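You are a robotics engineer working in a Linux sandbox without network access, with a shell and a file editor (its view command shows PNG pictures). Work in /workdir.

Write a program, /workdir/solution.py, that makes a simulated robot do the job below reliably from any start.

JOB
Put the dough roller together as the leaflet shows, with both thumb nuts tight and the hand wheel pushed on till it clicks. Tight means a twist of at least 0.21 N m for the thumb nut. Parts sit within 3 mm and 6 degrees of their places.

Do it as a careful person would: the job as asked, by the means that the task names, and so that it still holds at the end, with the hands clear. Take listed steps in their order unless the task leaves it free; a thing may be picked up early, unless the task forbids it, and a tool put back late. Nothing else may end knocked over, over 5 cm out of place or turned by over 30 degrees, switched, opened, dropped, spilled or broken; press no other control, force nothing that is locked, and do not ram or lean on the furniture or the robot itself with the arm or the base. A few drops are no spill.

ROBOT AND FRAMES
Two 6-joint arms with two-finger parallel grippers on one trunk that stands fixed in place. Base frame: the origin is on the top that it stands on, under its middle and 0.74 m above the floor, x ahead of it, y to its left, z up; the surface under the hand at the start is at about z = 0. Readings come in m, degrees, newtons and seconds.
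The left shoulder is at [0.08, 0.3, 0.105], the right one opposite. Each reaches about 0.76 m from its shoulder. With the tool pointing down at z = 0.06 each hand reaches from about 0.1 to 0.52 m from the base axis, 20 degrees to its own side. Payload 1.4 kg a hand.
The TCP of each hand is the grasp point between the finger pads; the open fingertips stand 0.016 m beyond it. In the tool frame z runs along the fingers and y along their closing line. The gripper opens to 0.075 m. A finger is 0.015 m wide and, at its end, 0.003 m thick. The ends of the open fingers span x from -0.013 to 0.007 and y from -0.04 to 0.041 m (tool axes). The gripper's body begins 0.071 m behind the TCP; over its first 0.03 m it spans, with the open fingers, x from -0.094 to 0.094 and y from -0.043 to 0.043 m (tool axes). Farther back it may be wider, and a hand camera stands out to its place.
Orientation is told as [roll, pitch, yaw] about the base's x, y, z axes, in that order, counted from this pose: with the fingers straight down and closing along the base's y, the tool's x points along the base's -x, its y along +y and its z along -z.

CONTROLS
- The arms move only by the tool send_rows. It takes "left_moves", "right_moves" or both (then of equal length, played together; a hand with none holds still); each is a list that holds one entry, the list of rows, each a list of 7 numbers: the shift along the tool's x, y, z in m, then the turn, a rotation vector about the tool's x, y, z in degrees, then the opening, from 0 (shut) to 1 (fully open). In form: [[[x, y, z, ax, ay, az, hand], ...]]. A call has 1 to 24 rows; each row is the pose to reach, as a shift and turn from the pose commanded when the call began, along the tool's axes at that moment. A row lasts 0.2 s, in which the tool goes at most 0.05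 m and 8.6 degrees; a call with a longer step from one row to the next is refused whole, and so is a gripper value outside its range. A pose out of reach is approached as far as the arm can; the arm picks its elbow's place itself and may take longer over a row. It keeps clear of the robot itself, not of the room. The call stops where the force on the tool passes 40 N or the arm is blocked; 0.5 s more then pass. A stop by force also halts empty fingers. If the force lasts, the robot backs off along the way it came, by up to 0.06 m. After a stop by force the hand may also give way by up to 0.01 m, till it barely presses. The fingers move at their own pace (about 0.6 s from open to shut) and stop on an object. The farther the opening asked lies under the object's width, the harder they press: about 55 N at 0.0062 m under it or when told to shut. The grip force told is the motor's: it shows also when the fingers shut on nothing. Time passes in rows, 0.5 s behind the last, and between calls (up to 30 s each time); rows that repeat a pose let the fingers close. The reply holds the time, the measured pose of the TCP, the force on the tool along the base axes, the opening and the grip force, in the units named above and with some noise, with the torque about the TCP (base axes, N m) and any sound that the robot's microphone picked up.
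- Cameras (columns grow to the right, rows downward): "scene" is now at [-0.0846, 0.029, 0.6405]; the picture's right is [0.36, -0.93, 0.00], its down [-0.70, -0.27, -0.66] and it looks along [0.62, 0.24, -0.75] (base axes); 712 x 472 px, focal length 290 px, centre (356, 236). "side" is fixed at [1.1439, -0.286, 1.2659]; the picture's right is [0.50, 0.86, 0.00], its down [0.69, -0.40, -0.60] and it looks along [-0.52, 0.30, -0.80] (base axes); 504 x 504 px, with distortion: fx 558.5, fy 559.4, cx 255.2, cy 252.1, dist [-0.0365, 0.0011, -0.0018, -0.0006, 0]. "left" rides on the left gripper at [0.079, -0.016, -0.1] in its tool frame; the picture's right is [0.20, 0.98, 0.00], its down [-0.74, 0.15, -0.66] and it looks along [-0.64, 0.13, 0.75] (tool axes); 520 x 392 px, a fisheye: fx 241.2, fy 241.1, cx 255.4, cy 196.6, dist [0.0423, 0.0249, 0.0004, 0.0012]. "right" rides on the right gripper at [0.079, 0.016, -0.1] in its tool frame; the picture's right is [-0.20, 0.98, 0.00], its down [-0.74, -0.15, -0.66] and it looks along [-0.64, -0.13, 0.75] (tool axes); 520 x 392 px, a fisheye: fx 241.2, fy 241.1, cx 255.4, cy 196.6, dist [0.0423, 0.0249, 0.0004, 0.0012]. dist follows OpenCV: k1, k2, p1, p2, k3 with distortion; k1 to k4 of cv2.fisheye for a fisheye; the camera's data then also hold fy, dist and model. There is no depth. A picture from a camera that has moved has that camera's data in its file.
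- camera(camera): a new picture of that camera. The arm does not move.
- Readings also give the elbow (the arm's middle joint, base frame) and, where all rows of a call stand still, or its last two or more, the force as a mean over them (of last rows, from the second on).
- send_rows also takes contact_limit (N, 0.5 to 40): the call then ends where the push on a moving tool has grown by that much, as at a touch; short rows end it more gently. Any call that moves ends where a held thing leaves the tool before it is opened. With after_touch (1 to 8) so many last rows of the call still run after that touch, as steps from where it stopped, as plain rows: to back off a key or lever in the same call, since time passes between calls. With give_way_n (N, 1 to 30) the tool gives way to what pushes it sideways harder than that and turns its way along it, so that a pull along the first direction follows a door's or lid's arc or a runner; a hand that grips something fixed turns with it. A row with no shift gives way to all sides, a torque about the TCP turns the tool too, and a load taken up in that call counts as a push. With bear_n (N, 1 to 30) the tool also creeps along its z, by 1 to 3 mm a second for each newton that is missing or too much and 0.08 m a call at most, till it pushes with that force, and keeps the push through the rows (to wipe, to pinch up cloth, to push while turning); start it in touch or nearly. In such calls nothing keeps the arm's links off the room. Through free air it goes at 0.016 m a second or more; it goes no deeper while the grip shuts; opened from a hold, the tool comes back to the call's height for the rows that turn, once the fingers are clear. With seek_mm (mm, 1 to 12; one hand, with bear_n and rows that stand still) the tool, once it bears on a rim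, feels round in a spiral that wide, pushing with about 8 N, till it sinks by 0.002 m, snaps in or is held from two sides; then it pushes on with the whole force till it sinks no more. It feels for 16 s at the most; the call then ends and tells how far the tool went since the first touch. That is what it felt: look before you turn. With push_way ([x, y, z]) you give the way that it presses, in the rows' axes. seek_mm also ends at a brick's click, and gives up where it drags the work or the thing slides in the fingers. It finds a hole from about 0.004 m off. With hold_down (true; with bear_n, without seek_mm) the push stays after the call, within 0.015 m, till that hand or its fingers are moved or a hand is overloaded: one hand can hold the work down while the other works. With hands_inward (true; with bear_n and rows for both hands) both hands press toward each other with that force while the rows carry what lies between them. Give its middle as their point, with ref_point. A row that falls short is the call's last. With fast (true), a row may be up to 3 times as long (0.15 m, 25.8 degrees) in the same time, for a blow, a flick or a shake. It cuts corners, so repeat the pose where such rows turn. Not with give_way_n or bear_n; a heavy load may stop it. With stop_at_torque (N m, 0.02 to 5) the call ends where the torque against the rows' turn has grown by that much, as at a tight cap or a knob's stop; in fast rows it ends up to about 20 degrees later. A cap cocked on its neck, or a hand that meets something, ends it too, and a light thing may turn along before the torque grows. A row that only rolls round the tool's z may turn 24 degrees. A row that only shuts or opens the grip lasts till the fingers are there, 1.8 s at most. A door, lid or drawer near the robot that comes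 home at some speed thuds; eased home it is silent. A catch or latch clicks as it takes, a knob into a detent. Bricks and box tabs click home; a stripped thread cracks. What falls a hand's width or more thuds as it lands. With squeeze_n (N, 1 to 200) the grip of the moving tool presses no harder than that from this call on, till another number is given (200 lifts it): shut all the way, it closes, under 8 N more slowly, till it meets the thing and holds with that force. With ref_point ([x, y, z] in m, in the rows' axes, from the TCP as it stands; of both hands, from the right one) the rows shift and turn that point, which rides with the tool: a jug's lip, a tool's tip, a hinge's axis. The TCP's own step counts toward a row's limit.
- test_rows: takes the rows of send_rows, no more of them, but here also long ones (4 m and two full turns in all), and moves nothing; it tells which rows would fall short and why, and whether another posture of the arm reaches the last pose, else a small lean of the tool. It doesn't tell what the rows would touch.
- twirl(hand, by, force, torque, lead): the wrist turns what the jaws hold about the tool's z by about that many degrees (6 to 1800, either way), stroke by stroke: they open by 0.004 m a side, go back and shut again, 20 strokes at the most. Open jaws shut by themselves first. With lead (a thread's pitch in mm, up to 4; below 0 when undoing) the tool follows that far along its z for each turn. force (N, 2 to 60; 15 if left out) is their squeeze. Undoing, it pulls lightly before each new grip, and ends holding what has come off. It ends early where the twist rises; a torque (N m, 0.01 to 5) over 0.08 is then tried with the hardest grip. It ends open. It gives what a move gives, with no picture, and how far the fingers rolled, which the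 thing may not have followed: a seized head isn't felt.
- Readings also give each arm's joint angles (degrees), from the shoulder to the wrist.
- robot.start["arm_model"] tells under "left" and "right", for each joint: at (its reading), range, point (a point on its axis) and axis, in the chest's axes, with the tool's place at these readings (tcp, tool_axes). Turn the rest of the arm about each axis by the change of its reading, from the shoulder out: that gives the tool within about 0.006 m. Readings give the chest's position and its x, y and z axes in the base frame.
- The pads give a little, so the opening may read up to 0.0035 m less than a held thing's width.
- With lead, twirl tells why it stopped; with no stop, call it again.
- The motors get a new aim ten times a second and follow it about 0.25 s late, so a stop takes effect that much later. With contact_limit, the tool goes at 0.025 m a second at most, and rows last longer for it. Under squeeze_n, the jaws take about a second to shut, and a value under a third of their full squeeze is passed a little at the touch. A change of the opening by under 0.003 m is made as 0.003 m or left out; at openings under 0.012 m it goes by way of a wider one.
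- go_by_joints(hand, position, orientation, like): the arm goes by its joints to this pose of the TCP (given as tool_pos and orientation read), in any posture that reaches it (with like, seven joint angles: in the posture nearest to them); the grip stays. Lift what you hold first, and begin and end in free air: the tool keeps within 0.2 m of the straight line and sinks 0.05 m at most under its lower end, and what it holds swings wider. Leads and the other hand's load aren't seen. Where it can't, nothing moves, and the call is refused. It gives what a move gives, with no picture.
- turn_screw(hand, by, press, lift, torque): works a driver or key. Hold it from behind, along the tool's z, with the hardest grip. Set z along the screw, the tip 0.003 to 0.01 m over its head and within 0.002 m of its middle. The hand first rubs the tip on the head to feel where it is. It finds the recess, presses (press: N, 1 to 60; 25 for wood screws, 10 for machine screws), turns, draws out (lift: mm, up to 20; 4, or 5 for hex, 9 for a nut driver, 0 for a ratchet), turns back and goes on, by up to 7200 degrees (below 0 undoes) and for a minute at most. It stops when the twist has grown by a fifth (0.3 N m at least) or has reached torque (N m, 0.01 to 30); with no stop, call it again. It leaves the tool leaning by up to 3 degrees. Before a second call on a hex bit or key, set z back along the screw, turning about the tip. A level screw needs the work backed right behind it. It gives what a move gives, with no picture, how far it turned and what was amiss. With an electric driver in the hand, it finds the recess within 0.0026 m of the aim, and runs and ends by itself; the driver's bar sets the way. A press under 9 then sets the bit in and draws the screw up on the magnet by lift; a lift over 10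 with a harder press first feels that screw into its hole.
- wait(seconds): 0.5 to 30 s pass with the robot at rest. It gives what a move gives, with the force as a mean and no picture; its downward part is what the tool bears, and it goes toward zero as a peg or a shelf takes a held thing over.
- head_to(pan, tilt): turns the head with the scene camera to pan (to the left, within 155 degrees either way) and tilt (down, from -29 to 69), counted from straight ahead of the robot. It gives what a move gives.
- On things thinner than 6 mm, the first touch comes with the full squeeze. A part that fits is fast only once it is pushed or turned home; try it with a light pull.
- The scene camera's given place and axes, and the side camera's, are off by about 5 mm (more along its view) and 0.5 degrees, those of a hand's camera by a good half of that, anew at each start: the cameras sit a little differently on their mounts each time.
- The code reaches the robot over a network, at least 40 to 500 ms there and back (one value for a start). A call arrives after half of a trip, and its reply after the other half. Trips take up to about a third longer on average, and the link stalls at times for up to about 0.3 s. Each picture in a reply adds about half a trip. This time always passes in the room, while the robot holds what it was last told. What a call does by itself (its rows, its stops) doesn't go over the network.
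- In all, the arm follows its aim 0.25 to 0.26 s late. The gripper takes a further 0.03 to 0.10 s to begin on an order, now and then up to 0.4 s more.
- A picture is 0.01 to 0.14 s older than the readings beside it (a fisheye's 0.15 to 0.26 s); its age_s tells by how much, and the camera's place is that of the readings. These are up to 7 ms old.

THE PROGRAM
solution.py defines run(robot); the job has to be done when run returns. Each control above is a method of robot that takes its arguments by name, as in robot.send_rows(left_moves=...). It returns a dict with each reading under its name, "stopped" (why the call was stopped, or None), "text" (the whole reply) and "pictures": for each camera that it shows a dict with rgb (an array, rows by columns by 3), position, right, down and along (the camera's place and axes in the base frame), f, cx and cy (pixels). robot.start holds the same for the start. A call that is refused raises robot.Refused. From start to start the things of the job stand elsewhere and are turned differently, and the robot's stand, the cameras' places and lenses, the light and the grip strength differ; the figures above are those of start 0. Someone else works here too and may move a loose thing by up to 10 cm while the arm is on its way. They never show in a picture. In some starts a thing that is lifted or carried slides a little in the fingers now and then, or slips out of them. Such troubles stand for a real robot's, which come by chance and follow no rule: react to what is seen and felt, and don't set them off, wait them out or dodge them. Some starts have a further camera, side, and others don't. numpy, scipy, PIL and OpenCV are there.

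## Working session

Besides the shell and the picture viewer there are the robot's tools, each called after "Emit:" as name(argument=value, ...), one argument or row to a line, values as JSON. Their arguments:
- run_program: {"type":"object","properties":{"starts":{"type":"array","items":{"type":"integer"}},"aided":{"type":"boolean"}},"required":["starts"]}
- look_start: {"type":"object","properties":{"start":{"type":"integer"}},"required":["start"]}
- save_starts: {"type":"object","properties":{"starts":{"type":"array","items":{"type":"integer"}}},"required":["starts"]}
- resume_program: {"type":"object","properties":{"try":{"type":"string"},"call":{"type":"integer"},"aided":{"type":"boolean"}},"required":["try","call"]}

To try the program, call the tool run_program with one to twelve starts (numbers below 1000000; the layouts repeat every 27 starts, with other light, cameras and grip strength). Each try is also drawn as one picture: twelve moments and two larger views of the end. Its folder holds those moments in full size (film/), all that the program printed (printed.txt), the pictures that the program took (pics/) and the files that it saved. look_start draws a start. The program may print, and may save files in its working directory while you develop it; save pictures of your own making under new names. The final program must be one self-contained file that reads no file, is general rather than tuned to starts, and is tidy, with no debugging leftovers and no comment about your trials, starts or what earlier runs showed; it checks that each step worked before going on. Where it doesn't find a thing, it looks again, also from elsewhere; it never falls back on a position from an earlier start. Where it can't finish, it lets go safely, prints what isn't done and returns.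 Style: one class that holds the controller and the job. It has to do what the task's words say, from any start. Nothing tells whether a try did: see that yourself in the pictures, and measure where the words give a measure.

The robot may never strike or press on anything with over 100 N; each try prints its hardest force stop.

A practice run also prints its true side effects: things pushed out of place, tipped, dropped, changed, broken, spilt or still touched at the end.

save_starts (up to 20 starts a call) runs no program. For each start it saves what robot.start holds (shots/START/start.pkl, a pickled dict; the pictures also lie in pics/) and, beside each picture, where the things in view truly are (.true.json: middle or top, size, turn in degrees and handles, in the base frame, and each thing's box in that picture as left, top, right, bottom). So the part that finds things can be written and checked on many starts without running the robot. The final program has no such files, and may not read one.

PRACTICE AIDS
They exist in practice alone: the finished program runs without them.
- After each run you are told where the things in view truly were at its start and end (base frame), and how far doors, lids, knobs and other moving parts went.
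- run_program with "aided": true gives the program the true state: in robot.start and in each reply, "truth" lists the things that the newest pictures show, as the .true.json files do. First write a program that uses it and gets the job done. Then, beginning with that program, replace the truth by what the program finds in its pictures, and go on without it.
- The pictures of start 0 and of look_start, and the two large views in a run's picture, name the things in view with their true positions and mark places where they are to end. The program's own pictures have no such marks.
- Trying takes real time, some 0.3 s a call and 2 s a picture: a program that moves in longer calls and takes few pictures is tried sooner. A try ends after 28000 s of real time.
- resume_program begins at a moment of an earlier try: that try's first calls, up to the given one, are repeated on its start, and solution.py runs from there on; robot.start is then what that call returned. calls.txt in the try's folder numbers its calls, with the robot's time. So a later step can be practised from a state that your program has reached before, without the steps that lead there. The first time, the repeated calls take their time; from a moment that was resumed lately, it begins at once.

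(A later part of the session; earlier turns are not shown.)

```bash
cd /workdir && cat src/a_geom.py src/b_shape.py src/c_models.py
```

```text
"""Puts the dough roller together as its leaflet shows.

Every part is found by fitting its edge model to a picture. The hand's camera sees the held
part and the frame together, so a part is lined up by sight and then let down by feel.
Lengths are in metres and angles in radians, except in the models, which are in millimetres.
"""
from contextlib import suppress
from itertools import product
from types import SimpleNamespace as Record

import cv2
import numpy as np
from scipy.spatial.transform import Rotation

rad, norm = np.radians, np.linalg.norm
X, Y, Z = AXES = np.eye(3)
DOWN = np.diag([-1.0, 1.0, -1.0])


# ---------------------------------------------------------------- poses

def unit(v):
    return v / (norm(v, axis=-1, keepdims=True) + 1e-12)


def rot(vector):
    return Rotation.from_rotvec(np.array(vector, float)).as_matrix()


def rotvec(R):
    return Rotation.from_matrix(np.array(R, float)).as_rotvec()


def pose(R=AXES, p=(0, 0, 0)):
    T = np.zeros(np.broadcast_shapes(np.shape(R)[:-2], np.shape(p)[:-1]) + (4, 4))
    T[..., :3, :3], T[..., :3, 3], T[..., 3, 3] = R, p, 1
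    return T


def shift(p):
    return pose(AXES, p)


def planar(x, y, yaw, z=0.0):
    return pose(rot(np.multiply.outer(yaw, Z)), np.stack(np.broadcast_arrays(x, y, z), -1))


def inv(T):
    R = np.swapaxes(T[..., :3, :3], -1, -2)
    return pose(R, -(R @ T[..., :3, 3:])[..., 0])


def apply(T, P):
    return np.asarray(P) @ np.swapaxes(T[..., :3, :3], -1, -2) + (T[..., None, :3, 3] if T.ndim > 2 else T[:3, 3])


def twist(d):
    return pose(rot(d[3:]), d[:3])


def adjoint(T):
    """Carries a twist from a pose's own frame to the outer one."""
    carry = np.kron(np.eye(2), T[:3, :3])
    carry[:3, 3:] = np.cross(T[:3, 3], T[:3, :3].T).T
    return carry


def turned(axis, degrees):
    return pose(rot(np.outer(rad(degrees), axis)))


def gap(A, B):
    """The shift and turn from pose A to pose B, along the outer axes."""
    return np.concatenate([B[..., :3, 3] - A[..., :3, 3],
                           rotvec(B[..., :3, :3] @ np.swapaxes(A[..., :3, :3], -1, -2))], -1)


def likeness(poses, others):
    """For each pose, how many of the others are about the same."""
    return sum(np.exp(-4 * (((poses - T) * [1, 1, 1, 10]) ** 2).sum((-1, -2))) for T in others)


def between(A, B, count):
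    d = np.outer(np.arange(1, count + 1) / count, gap(A, B))
    return pose(rot(d[:, 3:]) @ A[:3, :3], A[:3, 3] + d[:, :3])


def yaw_of(T):
    return np.arctan2(T[..., 1, 0] - T[..., 0, 1], T[..., 0, 0] + T[..., 1, 1])


def wrap(angle, period=2 * np.pi):
    return (angle + period / 2) % period - period / 2


# ---------------------------------------------------------------- the arm's kinematics
# Joints: heading, shoulder, elbow, wrist pitch, wrist yaw, roll. `side` is 1 on the left, -1 on the right.

UPPER, FORE, CRANK, WRIST = 0.264, np.hypot(0.245, 0.06), np.arctan2(0.06, 0.245), 0.074
SHOULDER = np.array([0.02, 0.105])
TOOL = np.array([0.044, 0.0, 0.1663])
LOW, HIGH = rad([-148, -88, 17, -88, -88, -118]), rad([148, 118, 175, 88, 88, 118])


def arm_base(side):
    return np.array([0.06, 0.3 * side, 0.0])


def forward(side, q):
    """The tool's pose, a point on each joint's axis, and these axes."""
    q = np.asarray(q, float)
    zero = 0 * q[..., 0]
    out = np.stack([np.cos(q[..., 0]), np.sin(q[..., 0]), zero], -1)
    across = np.cross(Z, out)
    pitch = np.cumsum(q[..., 1:4], -1)[..., None]
    points = [arm_base(side) + 0 * out, arm_base(side) + SHOULDER[0] * out + SHOULDER[1] * Z]
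    for length, angle in zip((UPPER, FORE, WRIST), np.moveaxis(pitch, -2, 0) - np.reshape([0, CRANK, 0], (3,) + (1,) * q.ndim)):
        link = np.sin(angle) * out + np.cos(angle) * Z
        points.append(points[-1] + length * link)
    hinge = np.cross(link, across)
    yaw, roll = q[..., 4:5], q[..., 5:6]
    z = np.cos(yaw) * link + np.sin(yaw) * across
    x = np.sin(roll) * np.cross(hinge, z) - np.cos(roll) * hinge
    R = np.stack([x, np.cross(z, x), z], -1)
    return (pose(R, points[-1] + R @ TOOL), np.stack(points + points[-1:], -2),
            np.stack([Z + 0 * out, across, across, across, hinge, z], -2))


def jacobian(side, q, point=None):
    T, points, axes = forward(side, q)
    return np.vstack([np.cross(axes, (T[:3, 3] if point is None else point) - points).T, axes.T])


def inverse(side, T):
    """Joint angles for tool poses. Toward a pose beyond its length the arm is stretched out."""
    x, z = T[..., :3, 0], T[..., :3, 2]
    w = T[..., :3, 3] - T[..., :3, :3] @ TOOL - arm_base(side)
    heading = np.arctan2(w[..., 1], w[..., 0])
    out = unit(w * [1, 1, 0])
    across = np.cross(Z, out)
    pitch = np.pi - np.arctan2((z * out).sum(-1), -z[..., 2])
    hinge = -np.cos(pitch)[..., None] * out + np.sin(pitch)[..., None] * Z
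    roll = np.arctan2((x * np.cross(hinge, z)).sum(-1), -(x * hinge).sum(-1))
    r = (w * out).sum(-1) - SHOULDER[0] - WRIST * np.sin(pitch)
    h = w[..., 2] - SHOULDER[1] - WRIST * np.cos(pitch)
    cos = (r * r + h * h - UPPER ** 2 - FORE ** 2) / (2 * UPPER * FORE)
    bend = np.arccos(np.clip(cos, -1, np.cos(LOW[2] - CRANK)))
    shoulder = np.arctan2(r, h) - np.arctan2(FORE * np.sin(bend), UPPER + FORE * np.cos(bend))
    return np.stack([heading, shoulder, bend + CRANK, wrap(pitch - shoulder - bend - CRANK),
                     np.arcsin(np.clip((z * across).sum(-1), -1, 1)), roll], -1)


# ---------------------------------------------------------------- solids and their edges

PLAIN, WHITE, RED, BLUE, BLACK, BRASS = range(6)


def box(x0, x1, y0, y1, z0, z1, tint=PLAIN, fillet=0.0, weight=1.0):
    a, b = np.array([x0, y0, z0]) / 1e3, np.array([x1, y1, z1]) / 1e3
    return Record(mid=(a + b) / 2, half=np.abs(b - a) / 2, axis=None, tint=tint, fillet=fillet / 1e3,
                  weight=weight, cut=False)


def rod(axis, u, v, radius, low, high, tint=PLAIN, weight=1.0, cut=False):
    """A cylinder along a coordinate axis; u and v are its other two coordinates."""
    return Record(mid=np.insert([u / 1e3, v / 1e3], axis, (low + high) / 2e3),
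                  half=np.insert([radius / 1e3] * 2, axis, abs(high - low) / 2e3),
                  axis=axis, tint=tint, fillet=0.0, weight=weight, cut=cut)


def clearance(solid, P):
    """Signed distance of points from a solid."""
    d = [np.abs(P[..., k] - solid.mid[k]) for k in range(3)]
    if solid.axis is None:
        d = np.array([a - half for a, half in zip(d, solid.half)])
    else:
        k, i, j = solid.axis, (solid.axis + 1) % 3, (solid.axis + 2) % 3
        d = np.array([d[k] - solid.half[k], np.hypot(d[i], d[j]) - solid.half[i]])
    return norm(np.maximum(d, 0), axis=0) + np.minimum(d.max(0), 0)


def distance(shape, P):
    d = np.min([clearance(s, P) for s in shape.solids], 0)
    for s in shape.cuts:
        d = np.maximum(d, -clearance(s, P))
    return d


def edge_samples(solid, step):
    """Rows of place, tangent, the two faces' normals, rounding radius, flank (of a rod) and weight."""
    mid, half, fillet, rows = solid.mid, solid.half, solid.fillet, []

    def spread(length):
        count = max(2, round(length / step))
        return (2 * np.arange(count)[:, None] + 1) / count - 1

    def add(P, tangent, first, second, radius, flank):
        rows.append(np.hstack([np.broadcast_to(a, (len(P), np.shape(a)[-1]))
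                               for a in (P, tangent, first, second, [radius, flank, solid.weight])]))

    for k in range(3) if solid.axis is None else [solid.axis]:
        e, u, v = np.roll(AXES, -k, 0)
        along = mid + spread(2 * half[k]) * (half[k] - fillet) * e
        for a in (-1, 1):
            if solid.axis is None:
                for b in (-1, 1):
                    add(along + (a * u + b * v) * (half - fillet), e, a * u, b * v, fillet, 0)
                continue
            radius = half @ u
            angle = np.pi * spread(max(2 * np.pi * radius, 10 * step))
            out = np.cos(angle) * u + np.sin(angle) * v
            add(mid + a * half * e + radius * out, np.cross(e, out), a * e, -out if solid.cut else out, 0, 0)
            if not solid.cut:
                add(along, e, u, v, radius, a)
    return np.vstack(rows)


def shape_of(parts, step=0.002):
    """A model: its solids, and points on the edges that remain when they are joined."""
    shape = Record(solids=[s for s in parts if not s.cut], cuts=[s for s in parts if s.cut], slack=0.0, outlines={})
    rows = np.vstack([edge_samples(s, step) for s in parts if s.weight])
    first, second, radius, flank = rows[:, 6:9], rows[:, 9:12], rows[:, 12:13], rows[:, 13]
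    corner = rows[:, :3] + radius * (first + second)
    filled = [distance(shape, corner + 1.5e-4 * (a * first + b * second)) < 0 for a, b in product((-1, 1), repeat=2)]
    rows = rows[(flank != 0) | filled[0] & (np.sum(filled, 0) % 2 == 1)]
    shape.P, shape.tangent, shape.first, shape.second = (rows[:, k:k + 3] for k in (0, 3, 6, 9))
    shape.radius, shape.flank, shape.weight, shape.step = *rows[:, 12:].T, np.full((len(rows), 1), step)
    shape.mid = np.array([s.mid for s in shape.solids])
    shape.half = np.array([s.half - 0.4 * s.fillet - 1e-4 for s in shape.solids])
    shape.round = np.array([(np.arange(3) != s.axis) & (s.axis is not None) for s in shape.solids])
    shape.tint = np.array([s.tint for s in shape.solids])
    low, high = (shape.mid - shape.half).min(0), (shape.mid + shape.half).max(0)
    shape.centre, shape.extent = (low + high) / 2, (high - low) / 2
    return shape


def joined(shape, part, place):
    """How a model looks with a part added at a place. Its edges have some slack, since parts have play."""
    moved = vars(part) | {"P": part.P + place, "mid": part.mid + place}
    rows = {name: np.concatenate([vars(shape)[name], moved[name]])
            for name in ("P", "tangent", "first", "second", "radius", "flank", "weight", "step", "mid", "half", "round", "tint")}
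    return Record(**vars(shape) | rows | {"slack": 0.0005, "outlines": {}})


def ray_hits(shape, eye, rays):
    """How far along each ray (in its own length) it enters each solid; inf where it misses."""
    start, rays = eye - shape.mid, np.where(np.abs(rays) < 1e-9, 1e-9, rays)
    near, far = -np.inf, np.inf
    for k in range(3):
        middle, width = -start[:, k] / rays[:, k:k + 1], shape.half[:, k] / np.abs(rays[:, k:k + 1])
        near, far = np.maximum(near, middle - width), np.minimum(far, middle + width)
    rods = shape.round.any(1)
    if rods.any():
        plane, start = shape.round[rods], start[rods]
        a, b = rays ** 2 @ plane.T, rays @ (start * plane).T
        square = b * b - a * ((start ** 2 * plane).sum(1) - (shape.half[rods] * plane).max(1) ** 2)
        root = np.sqrt(np.maximum(square, 0))
        near[:, rods] = np.where(square > 0, np.maximum(near[:, rods], (-b - root) / a), np.inf)
        far[:, rods] = np.minimum(far[:, rods], (root - b) / a)
    return np.where((near < far) & (far > 0), near, np.inf)


def seen_edges(shape, eye):
    """The edge points that the shape itself doesn't hide: index, place, outward direction."""
    sight = shape.P - eye
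    faces = (shape.first * sight).sum(1) < 0, (shape.second * sight).sum(1) < 0
    out, ridge = unit(np.cross(shape.tangent, sight)), unit(shape.first + shape.second)
    out *= np.where(shape.flank != 0, shape.flank, np.sign((out * ridge).sum(1) + 1e-12))[:, None]
    rim = (faces[0] != faces[1]) | (shape.flank != 0)
    square = sight - shape.tangent * (sight * shape.tangent).sum(1, keepdims=True)
    near = np.minimum(shape.radius / norm(square, axis=1), 1)[:, None]
    P = shape.P + shape.radius[:, None] * np.where(rim[:, None], np.sqrt(1 - near ** 2) * out - near * unit(square), ridge)
    index = np.flatnonzero(faces[0] | rim)
    rays = P[index] - eye
    index = index[ray_hits(shape, eye, rays).min(1) > 1 - 6e-4 / norm(rays, axis=1)]
    return index, P[index], out[index]


def outline(shape, eye, count=80):
    """Points where a coloured solid ends, seen from about there: place, outward direction, tint."""
    direction, level = np.round(4 * unit(eye - shape.centre)), round(2 * np.log2(norm(eye - shape.centre)))
    key = (*direction, level)
    if key not in shape.outlines:
        eye = shape.centre + unit(direction + 0.01) * 2 ** (level / 2)
        index, P, out = seen_edges(shape, eye)
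        hits = [ray_hits(shape, eye, P + way * 0.002 * out - eye) for way in (-1, 1)]
        inner, outer = (np.where(np.isfinite(h.min(1)), shape.tint[h.argmin(1)], PLAIN) for h in hits)
        share = norm(np.cross(shape.tangent[index], unit(P - eye)), axis=1) * (inner != PLAIN) * (inner != outer)
        share = share / np.sqrt(np.bincount(inner, share)[inner] + 1e-9)
        pick = np.searchsorted(np.cumsum(share), (np.arange(count) + 0.5) / count * share.sum())
        shape.outlines[key] = np.column_stack([P, out, inner])[pick] if len(P) else np.zeros((count, 7))
    return shape.outlines[key]


# ---------------------------------------------------------------- the things, in millimetres
# Each is modelled as it sits in the roller: x away from the robot, y along the rollers to the gears, z up.

CHEEK, STUD, PLATE_X, PLATE_Y = 116.0, 28.2, 67.9, 80.5
SLOT_FLOOR, POST_TOP, STUD_TOP, PIN_TOP, REST_TOP, REST_PIN_TOP = 50.0, 138.1, 161.2, 147.5, 77.8, 89.0
BRASS_HEIGHT, BLUE_HEIGHT, NUT_SEAT = 20.0, 47.5, 146.2


def frame_solids():
    solids = [box(-104, 104, -140, 140, 1, 6.2, WHITE)]
    for s in (-1, 1):
        solids += [box(-39.6, 39.6, s * 108, s * 123.7, 6.2, SLOT_FLOOR, RED, 0.4),
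                   box(s * 34.6, s * 39.9, -108, 108, 6.2, 39.3, RED, 0.5),
                   rod(2, STUD, s * CHEEK, 3.9, POST_TOP, STUD_TOP), rod(2, -STUD, s * CHEEK, 3.6, POST_TOP, PIN_TOP, weight=0.3)]
        for r in (-1, 1):
            solids += [box(r * 15.7, r * 39.6, s * 108, s * 123.7, SLOT_FLOOR, POST_TOP, RED, 0.4),
                       box(r * 48.4, r * 88.5, s * 72.8, s * 88.4, 6.2, REST_TOP, PLAIN, 0.6),
                       rod(2, r * PLATE_X, s * PLATE_Y, 3, REST_TOP, REST_PIN_TOP)]
    return solids


def block_solids(height, tint, grooves):
    return ([box(-14.4, 14.4, -8.8, 8.8, 0, height, tint, 0.3)]
            + [box(-20.4, 20.4, s * 8.8, s * 12.7, 0, height, tint, 0.3) for s in (-1, 1)]
            + [rod(1, 0, z, 6.5, -12.7, 12.7, cut=True) for z in grooves])


def roller_solids(stub):
    return [rod(1, 0, 0, 22.2, -90.1, 90.1, WHITE), rod(1, 0, 0, 13, -98.3, 98.3), rod(1, 0, 0, 5.9, -stub, 133.5),
            rod(1, 0, 0, 25.5, 133.5, 141.7, BLACK, 0.05)]


def bridge_solids():
    solids = [box(-11.1, 11.1, -104, 104, 3.6, 8, WHITE, 0.5), box(-10.4, 10.4, -69.8, 69.8, 8, 22.2, BLACK, 1.8)]
    for s in (-1, 1):
        solids += [box(-40, 40, s * 104, s * 128, 0, 8, WHITE, 0.5)]
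        solids += [rod(2, r * STUD, s * CHEEK, 4.8, 0, 8, cut=True) for r in (-1, 1)]
    return solids


SHAPES = {
    "frame": shape_of(frame_solids()),
    "bearing": shape_of(block_solids(BRASS_HEIGHT, BRASS, [BRASS_HEIGHT]), 0.001),
    "cap": shape_of(block_solids(BRASS_HEIGHT, BRASS, [0]), 0.001),
    "block": shape_of(block_solids(BLUE_HEIGHT, BLUE, [0, BLUE_HEIGHT]), 0.001),
    "drive roller": shape_of(roller_solids(154.5) + [rod(1, 0, 0, 8.5, -136.5, -132.5)]),
    "upper roller": shape_of(roller_solids(134.5)),
    "bridge": shape_of(bridge_solids(), 0.0015),
    "nut": shape_of([rod(2, 0, 0, 15.7, 6.7, 18, BLACK, 0.4), rod(2, 0, 0, 10.3, 0, 6.7, weight=0.3),
                     rod(2, 0, 0, 4.6, 0, 18, cut=True)], 0.001),
    "plate": shape_of([box(-27.5, 27.5, -95.7, 95.7, 0, 12, WHITE, 0.3)]
                      + [rod(2, 0, s * PLATE_Y, 4.5, 0, 12, cut=True) for s in (-1, 1)], 0.0015),
    "wheel": shape_of([rod(1, 0, 0, 42, -8, 8, RED), rod(1, 0, 0, 16, -9, 9, RED), rod(1, 0, 0, 7.3, -9, 9, cut=True),
                       rod(1, 0, 33.5, 8, -37, -8, BLACK, 0.3)] + [rod(1, 0, 0, 33.9, s * 7, s * 8, cut=True) for s in (-1, 1)], 0.0015),
    "tin": shape_of([rod(2, 0, 0, 66, 0, 164, weight=0.5), rod(2, 0, 0, 67.5, 155, 164), rod(2, 0, 0, 66.4, 48, 108),
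                     rod(2, 0, 0, 12, 164, 178)], 0.005),
    "mast": shape_of([rod(2, 0, 0, 62, 0, 650)], 0.05),
    "cradle": shape_of([box(-45, 45, -110, 110, -34, -28)] + [box(-45, 45, s * 110, s * 122, -34, -4) for s in (-1, 1)], 0.05),
    "stand": shape_of([box(-38, 38, -24, 24, -52, -46), box(-30, 30, -13, 13, -46, -26)], 0.05),
    "leaflet": shape_of([box(0, 3, -212, 212, 0, 303, WHITE)], 0.006),
}

# How each thing stands at the start, above its place on the table.
RESTS = {kind: np.eye(4) for kind in SHAPES} | {
    "drive roller": shift(0.034 * Z), "upper roller": shift(0.034 * Z), "wheel": shift(0.052 * Z),
    "leaflet": pose(rot(rad(30) * Y))}

# How the blocks may lie: upright, or on one of four sides. A bearing that is upside down is a cap.
BLOCKS = ("bearing", "cap", "block")
SIDES = rot(np.array([0 * X, X, Y, -X, -Y]) * np.pi / 2)
LIES = {kind: pose(SIDES, np.outer(np.abs(SIDES[:, 2]) @ SHAPES[kind].extent, Z)) @ shift(-SHAPES[kind].centre) for kind in BLOCKS}
FLIPS = {kind: pose(rot(np.pi * Y), 2 * SHAPES[kind].centre) for kind in BLOCKS}

# The turn about the upright after which a thing looks the same, or within which it is sought.
PERIODS = {"nut": 0.1, "bearing": np.pi, "cap": np.pi, "block": np.pi, "plate": np.pi, "bridge": np.pi,
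           "frame": np.pi, "leaflet": np.pi}

# The left hand's camera in the tool frame, and its fingers' outlines from their inner faces. The right is mirrored.
MOUNT = pose(Rotation.from_matrix([[0.20282, -0.73845, -0.64308], [0.97922, 0.15315, 0.13296],
                                   [0.0003, -0.65669, 0.75416]]).as_matrix(), [0.07905, -0.0161, -0.1001])
FINGERS = np.array([
    [[5.6, 24.3, -68.0], [7.1, 22.7, -49.3], [7.1, 7.1, -12.4], [7.3, 2.5, 12.9],
     [-4.0, 0.3, 15.3], [-19.7, 0.5, -2.1], [-45.7, 2.0, -33.2], [-80.0, 2.0, -68.0]],
    [[6.6, -25.0, -61.5], [6.8, -24.9, -54.4], [6.6, -7.4, -12.3], [7.1, -2.8, 11.7],
     [-3.0, 0.2, 14.4], [-20.8, -0.3, -2.9], [-51.7, -1.9, -46.6], [-80.0, -2.0, -68.0]]]) / 1e3
FULL_OPENING = 0.075
```

```bash
cd /workdir && cat src/e_hand.py src/f_control.py
```

```text
# ---------------------------------------------------------------- the hand's bulk, and ways to hold things

def hand_balls(side, width):
    """Rows of place (tool frame) and radius that fill the hand."""
    rows = [(x, y, -85.5, 14.5) for x, y in product(np.linspace(-80, -7, 6), np.linspace(-29, 29, 5))]
    for t in np.linspace(0, 1, 9):
        rows += [(-89 + 91 * t, y, -76, 5) for y in (-38, 38)] + [(x, -38 + 76 * t, -76, 5) for x in (-89, 2)]
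    rows += [(-44, 0, z, 30) for z in (-120, -145)] + [(89, -18 * side, -112, 20)] + [(x, 0, -135, 14) for x in (0, 30, 60)]
    fingers = []
    for z, r in ((13.5, 2), (9, 2), (4.5, 2.2), (0, 2.4), (-6, 3), (-13, 3.8), (-22, 5.5), (-33, 8), (-46, 11), (-60, 12)):
        far = np.interp(-z, [-15.3, 2, 33, 58], [-6, -23, -58, -94])
        fingers += [(x, s * r, z, r) for x in np.linspace(7 - r, far + r, 6) for s in (-1, 1)]
    opening = np.vstack([np.zeros((len(rows), 4)), np.sign(fingers) * [0, 0.5, 0, 0]])
    return np.array(rows + fingers) / 1e3 + np.multiply.outer(width, opening)


def link_balls(points):
    """Balls along the arm's links, from the points on its joints' axes."""
    balls = []
    for first, radius, count in ((1, 0.045, 7), (2, 0.04, 8), (3, 0.04, 3)):
        share = np.linspace(0, 1, count)[:, None]
        P = points[..., first, None, :] * (1 - share) + points[..., first + 1, None, :] * share
        balls.append(np.concatenate([P, 0 * P[..., :1] + radius], -1))
    return np.concatenate(balls, -2)


def room_for(P, radius, obstacles, enough=0.03):
    """The least distance of each set of balls from the obstacles, which are (shape, pose)."""
    radius, flat = np.broadcast_to(radius, P.shape[:-1]).ravel(), P.reshape(-1, 3).T.copy()
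    room = np.full(len(radius), enough)
    for shape, T in obstacles:
        middle, half = apply(T, shape.centre), np.abs(T[:3, :3]) @ shape.extent + enough
        near = np.flatnonzero(flat[2] - radius < middle[2] + half[2])
        for k in (0, 1):
            near = near[np.abs(flat[k, near] - middle[k]) - radius[near] < half[k]]
        if len(near):
            room[near] = np.minimum(room[near], distance(shape, apply(inv(T), flat[:, near].T)) - radius[near])
    return room.reshape(P.shape[:-1]).min(-1)


def room_at_bases(P, radius):
    """The least distance of each set of balls from the space that the robot keeps free round its arms' feet."""
    P = np.abs(np.stack([P[..., 0], np.abs(P[..., 1]), P[..., 2]], -1) - arm_base(1))
    foot, column = (norm(np.maximum(P - core, 0), axis=-1) for core in ([0.017, 0.091, 0.039], [0, 0, 0.13]))
    return (np.minimum(foot - 0.036, column - 0.07) - radius).min(-1)


TIP = np.array([0.001, 0, 0.012])


def holds(points, headings, leans, best_lean=None, tilts=(0,), tip=TIP):
    """Tool poses in a part's frame with the fingertips at these points (mm), and how awkward each is."""
    rows = np.array([(*p, h, lean, t) for p, h, lean, t in product(points, headings, leans, tilts)])
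    R = Rotation.from_euler("ZXY", rows[:, [3, 5, 4]] * [1, 1, -1], degrees=True).as_matrix() @ DOWN
    slant = 0 if best_lean is None else rows[:, 4] - best_lean
    return pose(R, rows[:, :3] / 1e3 - R @ tip), (slant / 50) ** 2 + (rows[:, 5] / 40) ** 2 + (rows[:, 1] / 45) ** 2


def handling(grasps, width, entry, turns, above=None, fall=0, loose=0, span=0, way=Z, mass=0.0, turn_cost=0.0,
             skews=(0,), tilts=(0,), tolerance=(0.6, 0.6, 2.5, 2, 2, 1.5)):
    """How a kind of part is held (`width`) and where it begins to engage (`entry`, along `way` from its seat).

    `turns` are the ways round in which it may go in, `fall` is how far it may slide home by itself, and `loose`
    how far from home it then stays. It engages `span` to either side of its middle. In a tight place the fingers
    may come askew or tilted, since they right the part as they close."""
    return Record(grasps=grasps[0], cost=grasps[1], width=(width + np.zeros(len(grasps[0]))) / 1e3, entry=entry / 1e3, above=(above or entry + 28) / 1e3,
                  fall=fall / 1e3, loose=loose / 1e3, ends=np.outer([-span, span], Y) / 1e3, way=way, mass=mass, turns=turns,
                  turn_cost=turn_cost + np.zeros(len(turns)), skews=list(product(skews, tilts)), tolerance=variance(*tolerance))


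def or_else(usual, spare):
    return np.concatenate([usual[0], spare[0]]), np.r_[usual[1], spare[1] + 4]


def block_holds(height, leans, best_lean=10):
    """Grasps across a block's width, or else along one of its flanges; and their widths."""
    grasps = or_else(holds([(0, 0, height)], (0, 180), leans, best_lean),
                     holds([(0, -9, height), (0, 9, height)], (90, 270), leans, best_lean))
    return grasps, np.abs(grasps[0][:, :2, 1]) @ [40.8, 25.4]


LEANS, HALF_TURN = range(-45, 51, 5), turned(Z, [0, 180])
NUT_RIM = (0, 0, 12)
LOWER_AXIS = SLOT_FLOOR + BRASS_HEIGHT
UPPER_AXIS = LOWER_AXIS + BLUE_HEIGHT - 0.2
BLOCK = dict(turns=HALF_TURN, skews=(0, 15, -15, 30, -30), tilts=(0, 10, -10, 20, -20))
ROLLER = dict(grasps=holds([(0, 0, 0)], (-90, 90), LEANS, -15, range(-30, 31, 10), 0 * TIP), width=44, entry=9, span=CHEEK,
              mass=0.68, turns=turned(Y, range(-40, 41, 10)), turn_cost=(np.arange(-40, 41, 10) / 35) ** 2,
              tolerance=(0.8, 0.8, 2.5, 0.7, 6, 0.5))
HANDLING = {
    "bearing": handling(*block_holds(11, LEANS), entry=POST_TOP - SLOT_FLOOR, fall=45, mass=0.13, **BLOCK),
    "block": handling(*block_holds(30, LEANS), entry=POST_TOP - LOWER_AXIS, fall=20, mass=0.04, **BLOCK),
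    "cap": handling(*block_holds(16, LEANS), entry=POST_TOP - UPPER_AXIS, fall=15, mass=0.13, **BLOCK),
    "drive roller": handling(above=POST_TOP - LOWER_AXIS + 20, **ROLLER),
    "upper roller": handling(above=POST_TOP - UPPER_AXIS + 25, **ROLLER),
    "bridge": handling(holds([(0, y, 13) for y in (0, 25, -25, 55, -55)], (-90, 90), LEANS, -15), 22, STUD_TOP - POST_TOP,
                       (turned(Y, [0, -4, -8])[:, None] @ HALF_TURN).reshape(-1, 4, 4), fall=6, span=CHEEK, mass=0.27,
                       turn_cost=np.repeat([0, 1.5, 4], 2), skews=(0, 15, -15, 30, -30), tolerance=(0.4, 0.4, 2, 0.7, 2, 0.2)),
    "nut": handling(holds([NUT_RIM], range(0, 360, 20), range(0, 57, 4), 20), 31, STUD_TOP - NUT_SEAT,
                    turned(Z, range(0, 360, 20)), loose=7.5, tilts=(0, 15, -15)),
    "plate": handling(holds([(0, y, 7) for y in (0, 20, -20, 45, -45, 70, -70)], (-90, 90), LEANS, -15), 55,
                      REST_PIN_TOP - REST_TOP, (turned(Y, [0, 5, -2.5, -5])[:, None] @ HALF_TURN).reshape(-1, 4, 4), above=29, fall=9,
                      span=PLATE_Y, mass=0.08, turn_cost=np.repeat([0, 0.3, 0.1, 0.3], 2), skews=(0, 8, -8, 15, -15), tolerance=(0.5, 0.5, 2, 1, 2, 0.3)),
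    "wheel": handling(or_else(holds([(-29, 0, 5)], (0,), range(10, 61, 5), 25), holds([(0, -26, 29)], (-90, 90), LEANS, 0, (0, 20, -20))),
                      16, 18, turned(Y, range(-40, 41, 10)), way=-Y, mass=0.19),
}

PLACES, HEADINGS = np.array(list(product(np.arange(0.12, 0.5, 0.04), np.arange(-0.3, 0.7, 0.04), [0]))), turned(Z, np.arange(16) * 22.5)
VANTAGES = holds([(x, y, z) for x, y in ((0, 0), (-50, 0), (0, 50), (0, -50), (50, 0)) for z in (55, 85, 120)],
                 range(0, 360, 30), (-20, 0, 20, 40), 0, (0, 25, -25, 45, -45))[0]

# Ways to hold a block that has to be tipped over: from all round.
TIPPING = {kind: handling(*block_holds(1e3 * SHAPES[kind].centre[2], range(-180, 180, 9), None), 0, [], skews=(0, 15, -15)) for kind in BLOCKS}

# Look-alikes are sought together, and large things first.
ROLLERS, BUSHES = ("drive roller", "upper roller"), ("bearing", "cap")
STANDS = {"drive roller": "cradle", "upper roller": "cradle", "wheel": "stand"}
FAMILIES = [ROLLERS, ("wheel",), ("plate",), ("bridge",), ("block",), BUSHES, ("nut",)]


def lie_of(thing):
    """The way of resting on the table that is nearest to how a thing lies."""
    if thing.kind not in BLOCKS:
        return RESTS[thing.kind]
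    return max(*LIES[thing.kind], FLIPS[thing.kind], key=lambda lie: lie[2, :3] @ thing.pose[2, :3])


def family_of(kind):
    return next(family for family in FAMILIES if kind in family)


# The leaflet's steps: a kind of part, and its seats in the frame.
STEPS = [(kind, [shift(np.array(seat) / 1e3) for seat in seats]) for kind, seats in (
    ("bearing", [(0, s * CHEEK, SLOT_FLOOR) for s in (1, -1)]),
    ("drive roller", [(0, 0, LOWER_AXIS)]),
    ("block", [(0, s * CHEEK, LOWER_AXIS) for s in (1, -1)]),
    ("upper roller", [(0, 0, UPPER_AXIS)]),
    ("cap", [(0, s * CHEEK, UPPER_AXIS) for s in (1, -1)]),
    ("bridge", [(0, 0, POST_TOP)]),
    ("nut", [(STUD, s * CHEEK, NUT_SEAT) for s in (1, -1)]),
    ("plate", [(s * PLATE_X, 0, REST_TOP) for s in (1, -1)]),
    ("wheel", [(0, -147, LOWER_AXIS)]))]


# ---------------------------------------------------------------- the controller and the job

PLAY = rad([0.5, 1.1, 1.0, 1.2, 1.1, 0.8])          # how far a joint's aim must lead before friction lets it go
SCATTER = rad([0.15, 0.2, 0.3, 0.15, 0.1, 0.1])     # how exactly a joint then stops
STIFFNESS = np.array([80.0, 80, 80, 10, 10, 10])    # N m per radian
STEADY = np.r_[rad([1.5, 1.2, 1.2, 3.5, 2, 2]), 0.006, 0.006]   # how far an arm's joints and its foot may be off
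PASSING = np.r_[[0.0015] * 3, rad([0.35] * 3)]                  # and its tool on top of that, anew in each posture
LIFT, UNFOLD = np.array([0.0, -1, 0, 0, 0, 0]), np.array([0.0, 0, -1, 0, 0, 0])
TOUCH, GRIP_PLAY, MARGIN, HOVER = 0.0015, 0.0035, 0.025, 0.045
STROKE_STEP = 7.0                                   # degrees between the grasps round a nut
TWIST, WRIST_DRAG = 0.45, 0.25                      # N m: what a nut is given, and what friction adds to the reading


class Assembler:
    def __init__(self, robot):
        self.robot = robot
        self.arms = [Record(name=name, side=side, held=None, failed=[], looked=[], opening=FULL_OPENING, lead=np.array([-PLAY, PLAY]),
                            error=np.zeros(14), doubt=np.diag(np.r_[STEADY, PASSING] ** 2), sighted=np.zeros(6))
                     for name, side in (("left", 1), ("right", -1))]
        self.things, self.fitted, self.fixtures, self.mistaken = [], [], [], []
        self.frame, self.built, self.snapped, self.untidy = None, SHAPES["frame"], False, False
        self.take(robot.start)

    # ------------------------------------------------------------ where the arms are
    # A posture holds the joints as the motors read them. `error` is what the cameras show them to be off by.

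    def take(self, reply):
        self.reply = reply
        self.snapped |= "snap" in reply.get("text", "")
        for arm in self.arms:
            R = Rotation.from_euler("xyz", reply[arm.name + "_orientation"], degrees=True).as_matrix() @ DOWN
            arm.q, arm.width = inverse(arm.side, pose(R, reply[arm.name + "_tool_pos"])), reply[arm.name + "_width"]

    def tool(self, arm, q=None):
        T = forward(arm.side, (arm.q if q is None else q) + arm.error[:6])[0]
        return shift([*arm.error[6:8], 0]) @ T @ twist(arm.error[8:])

    def posture(self, arm, T):
        return inverse(arm.side, shift([*-arm.error[6:8], 0]) @ T @ twist(-arm.error[8:])) - arm.error[:6]

    def motion(self, arm, point, q=None):
        """How each joint moves and turns a point that rides with the tool."""
        return jacobian(arm.side, (arm.q if q is None else q) + arm.error[:6], point - [*arm.error[6:8], 0])

    def balls(self, arm, q, width):
        T, points, _ = forward(arm.side, q + arm.error[:6])
        hand = hand_balls(arm.side, width)
        P = apply(T @ twist(arm.error[8:]), hand[..., :3])
        hand = np.concatenate([P, 0 * P[..., :1] + hand[..., 3:]], -1)
        return np.concatenate([hand, link_balls(points)], -2) + [*arm.error[6:8], 0, 0]

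    def obstacles(self, without=None):
        return self.fixtures + [(SHAPES[t.kind], t.pose) for t in self.things + self.fitted
                                if t is not without and not any(t is arm.held for arm in self.arms)]

    def room(self, arm, q, width, without=None, floor=-0.006):
        """For each posture, how far the arm and what it holds stay from everything else."""
        balls, hand = self.balls(arm, q, width), hand_balls(arm.side, width)
        if arm.held and arm.held is not without:
            P = SHAPES[arm.held.kind].P
            P = apply(self.tool(arm, q) @ arm.held.grip, P[::len(P) // 250 + 1])
            balls = np.concatenate([balls, np.concatenate([P, 0 * P[..., :1]], -1)], -2)
        T, points, axes = forward(arm.side, q)
        wrist_out = ((points[..., 4, :] - points[..., 0, :]) * np.cross(axes[..., 1, :], Z)).sum(-1) - 0.06
        return np.min([(balls[..., 2] - balls[..., 3]).min(-1) - floor, wrist_out, room_at_bases(apply(T, hand[..., :3]), hand[..., 3]),
                       room_for(balls[..., :3], balls[..., 3], self.obstacles(without))], 0)

    # ------------------------------------------------------------ moving

    def bend(self, arm, q, force, point):
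        """How far the aim must lie beyond a posture for this force at a point."""
        return np.asarray(force) @ self.motion(arm, point, q)[:3] / STIFFNESS

    def sag(self, arm, q):
        if not arm.held:
            return 0 * q
        return self.bend(arm, q, 9.8 * HANDLING[arm.held.kind].mass * Z, (self.tool(arm, q) @ arm.held.grip)[:3, 3])

    def rest(self, arm, q):
        """The aim at which no joint wants to leave a posture."""
        return q + arm.lead.mean(0) + self.sag(arm, q)

    def anchor(self, arm):
        """Sets the aim anew where the arm stands, or just above if that is refused, since rows count from the aim."""
        for lift in np.arange(0, 0.2, 0.02):
            arm.aim = np.clip(self.rest(arm, arm.q) + lift * (LIFT + UNFOLD), LOW + 0.01, HIGH - 0.01)
            T = forward(arm.side, arm.aim)[0]
            with suppress(self.robot.Refused):
                return self.take(self.robot.go_by_joints(
                    hand=arm.name, position=T[:3, 3].tolist(), like=list(self.reply[arm.name + "_joint angles"]),
                    orientation=Rotation.from_matrix(T[:3, :3] @ DOWN).as_euler("xyz", degrees=True).tolist()))
        raise RuntimeError(f"the {arm.name} arm is stuck")

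    def play(self, arm, aims, pace=1.0, **options):
        """Leads the arm's aim through these joint angles. False if something stopped it."""
        rows = [arm.aim]
        for aim in np.clip(aims, LOW + 0.002, HIGH - 0.002):
            T = forward(arm.side, np.linspace(rows[-1], aim, 9))[0]
            steps = gap(T[:-1], T[1:])
            count = 8 * max(norm(steps[:, :3], axis=1).max() / 0.047, norm(steps[:, 3:], axis=1).max() / rad(8.2),
                            np.abs(aim - rows[-1]).max() / rad(80)) / pace
            rows += list(np.linspace(rows[-1], aim, int(count) + 2)[1:])
        for first in range(1, len(rows), 24):
            part = np.array(rows[first - 1:first + 24])
            T = forward(arm.side, part)[0]
            steps = gap(np.eye(4), inv(T[0]) @ T[1:])
            moves = np.column_stack([steps[:, :3], np.degrees(steps[:, 3:]), [arm.opening / FULL_OPENING] * len(steps)])
            self.take(self.robot.send_rows(**{arm.name + "_moves": [moves.tolist()]}, **options))
            arm.aim = part[-1]
            stopped = self.reply["stopped"] or "out of reach" in self.reply["text"]
            if stopped:
                self.anchor(arm)
            self.mind_grip(arm)
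            if stopped:
                return False
        return True

    def mind_grip(self, arm):
        """Breaks off what is being done if the fingers no longer have their part."""
        if arm.held and abs(arm.width - arm.held.width) > GRIP_PLAY:
            arm.held.pose = self.tool(arm) @ arm.held.grip
            self.forget(arm.held)
            arm.held, self.untidy = None, True
            raise InterruptedError("a part was lost")

    def follow(self, arm, path, pace=1.0, pause=0, relax=True, free=True):
        """Goes through postures, leading each joint by its play, and relaxes at the end."""
        aims, last, way = [], arm.q, np.zeros(6)
        for q in path:
            before, way = way, np.where(np.abs(q - last) > rad(0.03), np.sign(q - last), 0)
            lead = arm.lead.mean(0) + way * (arm.lead[1] - arm.lead[0]) / 2
            if (way != before).any() and (pause or not aims):
                aims.append(last + lead + self.sag(arm, last))
            aims += [q + lead + self.sag(arm, q)] * (1 + pause)
            last, run = q, np.abs(q - last)
        aims += [aims[-1]] * (3 - pause) + [self.rest(arm, last)] * relax
        arrived = self.play(arm, aims, pace)
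        if arrived and free:
            miss = np.clip(last - arm.q, -0.025, 0.025) * (run > rad(0.6)) * (0.2 if run.max() < rad(25) else 0.07)
            arm.lead = np.clip(arm.lead + miss * [1 + (way < 0), 1 + (way > 0)], [-2.6 * PLAY, 0.1 * PLAY], [-0.1 * PLAY, 2.6 * PLAY])
        return arrived

    def glide(self, arm, T, pace=0.5, **options):
        """Takes the tool straight to a pose."""
        start = self.tool(arm)
        path = self.posture(arm, between(start, T, int(norm(T[:3, 3] - start[:3, 3]) / 0.02) + 1))
        return self.follow(arm, path, pace, **options)

    def trim(self, arm, T, point, tolerance, tries=3):
        """Brings the tool to a pose with as few joints as will do. `point` (tool frame) is what has to be right.

        Friction allows no small steps, so a joint takes a run-up for them. True if the tool had to be moved."""
        scale = 1 / np.sqrt(np.diag(tolerance))
        for done in range(tries):
            here = self.tool(arm) @ shift(point)
            miss = gap(here, T @ shift(point)) * scale
            J, options = self.motion(arm, here[:3, 3]) * scale[:, None], []
            for used in np.array(list(product((False, True), repeat=6))):
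                change = np.zeros(6)
                change[used] = np.linalg.solve(J[:, used].T @ J[:, used] + 400 * np.eye(used.sum()), J[:, used].T @ miss)
                change = np.clip(arm.q + change, LOW + 0.02, HIGH - 0.02) * used - arm.q * used
                options.append((norm(miss - J @ change) ** 2 + norm(J * SCATTER * used) ** 2 + 0.5 * used.any(), change))
            change = min(options, key=lambda option: option[0])[1]
            if np.abs(miss).max() < 1 or not change.any():
                return done > 0
            run_up = -np.sign(change) * rad(0.8) * (np.abs(change) < rad(0.7))
            if not self.follow(arm, [arm.q + run_up] * int(run_up.any()) + [arm.q + change], pause=1):
                break
        return True

    def route(self, arm, goal):
        """Postures that lead to the goal clear of everything: straight, over the top, or by a detour."""
        start, random = arm.q, np.random.default_rng(0)
        ends = self.room(arm, np.array([start, goal]), arm.opening, floor=0.04)
        ups = [(q, LIFT if q[1] > 0.15 or q[2] < 1.1 else UNFOLD) for q in (start, goal)]

        def shortfall(path):
            q = np.vstack([np.linspace(a, b, int(np.abs(b - a).max() / 0.025) + 2) for a, b in zip([start] + path, path)])
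            P = self.tool(arm, q)[:, :3, 3]
            gone = np.r_[0, np.cumsum(norm(np.diff(P, axis=0), axis=1))]
            need = np.minimum(MARGIN, np.minimum(ends[0] + 0.15 * gone, ends[1] + 0.15 * (gone[-1] - gone)) - 0.002)
            return (need - self.room(arm, q, arm.opening, floor=0.04)).max()

        def routes():
            yield [goal]
            for lifts in sorted(product(range(5), repeat=2), key=sum)[1:]:
                yield [q + rad(10) * lift * up for (q, up), lift in zip(ups, lifts) if lift] + [goal]
            for lift, tuck in product((0.05, 0.3), ([-40, 115, 85], [-65, 110, 85])):
                first, second = (np.r_[q[0], rad(tuck), q[4:]] for q in (start, goal))
                yield [start + lift * LIFT, first, second, goal + lift * LIFT, goal]
            for _ in range(150):
                via = [q + random.uniform(5, 35) * rad(up + random.normal(size=6) * [0.3, 0.2, 0.5, 0.7, 0.5, 0.7]) for q, up in ups]
                yield [np.clip(q, LOW + 0.05, HIGH - 0.05) for q in via] + [goal]

        best = (np.inf, None)
        for count, path in enumerate(routes()):
            best = min(best, (shortfall(path), path), key=lambda option: option[0])
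            if best[0] <= (0.003 if count > 28 else 0):
                break
        return best[1]

    def travel(self, arm, goal):
        """Goes to a posture, with the other arm out of the way. False if it doesn't get there."""
        other = self.arms[arm is self.arms[0]]
        if other.q[0] * other.side < 1.2 or self.tool(other)[2, 3] < 0.18:
            self.follow(other, self.route(other, rad([100 * other.side, 20, 62, 80, 0, 0])), pause=1)
        for _ in range(2):
            if np.abs(arm.q - goal).max() > 0.06:
                self.follow(arm, self.route(arm, np.clip(goal, LOW, HIGH)), pause=1)
        return np.abs(arm.q - goal).max() < 0.15

    def parked(self, arm, heading=75):
        return rad([heading * arm.side, -15, 95, 82, 0, 0])

    def set_fingers(self, arm, opening):
        arm.opening = min(opening, FULL_OPENING)
        self.play(arm, [arm.aim] * 2)

    def relax(self, arm):
        self.play(arm, [self.rest(arm, arm.q)])

    def rise(self, arm, height, way=Z):
        """Moves the tool straight up, or as nearly so as the joints allow."""
        if not self.glide(arm, shift(height * way) @ self.tool(arm)):
            self.follow(arm, [arm.q + LIFT * height / 0.4], 0.5)

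    # ------------------------------------------------------------ looking

    def look(self, arm):
        return self.hand_view(arm, self.robot.camera(camera=arm.name)["pictures"][arm.name])

    def hand_view(self, arm, picture):
        view = view_of(picture)
        hide_hand(view, arm.side, arm.width, arm.mount)
        view.pose, view.tints = self.tool(arm) @ arm.mount, tints_of(view)
        return view

    def look_round(self, pan, tilt):
        self.take(self.robot.head_to(pan=pan, tilt=tilt))
        return self.robot.camera(camera="scene")["pictures"]["scene"]

    def scene_view(self, picture):
        view = view_of(picture)
        for arm in self.arms:
            hide_balls(view, self.balls(arm, arm.q, arm.width))
        view.tints = tints_of(view)
        return view

    def screens(self, arm, view, without):
        """What may hide a thing in this view, in the camera's frame."""
        eye = inv(view.pose)
        screens = [(shape, eye @ T) for shape, T in self.obstacles() if T is not without and shape is not SHAPES["leaflet"]]
        return screens + ([(SHAPES[arm.held.kind], inv(arm.mount) @ arm.held.grip)] if arm and arm.held else [])

    def sight(self, arm, view, shape, T, doubt, enough):
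        """Fits a thing that stands at about T, and learns from it how far the arm's readings are off."""
        keep = np.r_[[1] * 8, [np.exp(-4 * norm(arm.q - arm.sighted) ** 2)] * 6]
        arm.doubt = np.outer(keep, keep) * arm.doubt + np.diag((1.1 - keep ** 2) * np.r_[0.03 * STEADY, PASSING] ** 2)
        arm.error, arm.sighted = keep * arm.error, arm.q
        view.pose = self.tool(arm) @ arm.mount
        steady = np.kron(np.eye(2), T[:3, :3].T) @ np.column_stack([self.motion(arm, T[:3, 3]), np.eye(6)[:, :2]])
        H = -np.hstack([steady, adjoint(inv(T) @ self.tool(arm))])
        expected, spread = inv(view.pose) @ T, H @ arm.doubt @ H.T + doubt
        found = seek(view, shape, expected, spread, self.screens(arm, view, T))
        if found.quality < enough or found.support < 25:
            return None
        gain = arm.doubt @ H.T @ np.linalg.inv(spread)
        arm.error = arm.error + gain @ gap(np.eye(4), inv(expected) @ found.pose)
        arm.doubt = arm.doubt - gain @ (spread - np.linalg.inv(found.information + np.linalg.inv(spread))) @ gain.T
        view.pose = self.tool(arm) @ arm.mount
        return view.pose @ found.pose

    def sight_frame(self, arm, view):
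        self.sight(arm, view, self.built, self.frame, variance(0.05, 0.05, 0.05, 0.01, 0.01, 0.01), 0.55)

    def sight_held(self, arm, view):
        """Finds how the held part sits in the fingers."""
        close = Record(**vars(view) | {"free": view.whole, "sees": lambda P: past_fingers(apply(arm.mount, P), arm.mount[:3, 3], arm.width)})
        others, carry = [(other, inv(view.pose) @ T) for other, T in self.obstacles()], adjoint(inv(arm.held.grip))
        found = seek(close, SHAPES[arm.held.kind], inv(arm.mount) @ arm.held.grip, carry @ variance(2.5, 1, 2.5, 1.5, 4, 1.5) @ carry.T, others)
        if found.quality > 0.53:
            arm.held.grip = arm.mount @ found.pose

    def outlook(self, arm, tools, point, thing):
        """How steeply the hand's camera looks down on a point from each tool pose: a sine, or -1 if something is in between."""
        rays = (tools @ arm.mount)[:, :3, 3] - point
        clear = past_fingers(apply(inv(tools), point[None])[:, 0], arm.mount[:3, 3], FULL_OPENING)
        for shape, T in self.obstacles(thing):
            clear &= ray_hits(shape, apply(inv(T), point), rays @ T[:3, :3]).min(1) > 1
        return np.where(clear, unit(rays)[:, 2], -1)

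    def look_at(self, thing):
        """Takes a hand to where its camera has a good view of a thing's place. Gives that arm."""
        point = apply(thing.pose, SHAPES[thing.kind].centre) + 0.015 * Z
        tools, merits = shift(point) @ VANTAGES, []
        for arm in self.arms:
            far = norm((tools @ arm.mount)[:, :3, 3] - point, axis=1)
            outlook = 5 * self.outlook(arm, tools, point, thing) - 15 * far - 3 * likeness(tools, arm.looked)
            few = np.argsort(-outlook - self.ease(arm, tools))[:300]
            merit = outlook[few] + self.merit(arm, tools[few], FULL_OPENING, None, -0.012)
            merits.append((merit.max(), arm, tools[few[merit.argmax()]]))
        merit, arm, tool = max(merits, key=lambda way: way[0])
        if np.isfinite(merit):
            arm.opening = FULL_OPENING
            self.travel(arm, self.posture(arm, tool))
            arm.looked.append(tool)
        return arm
```

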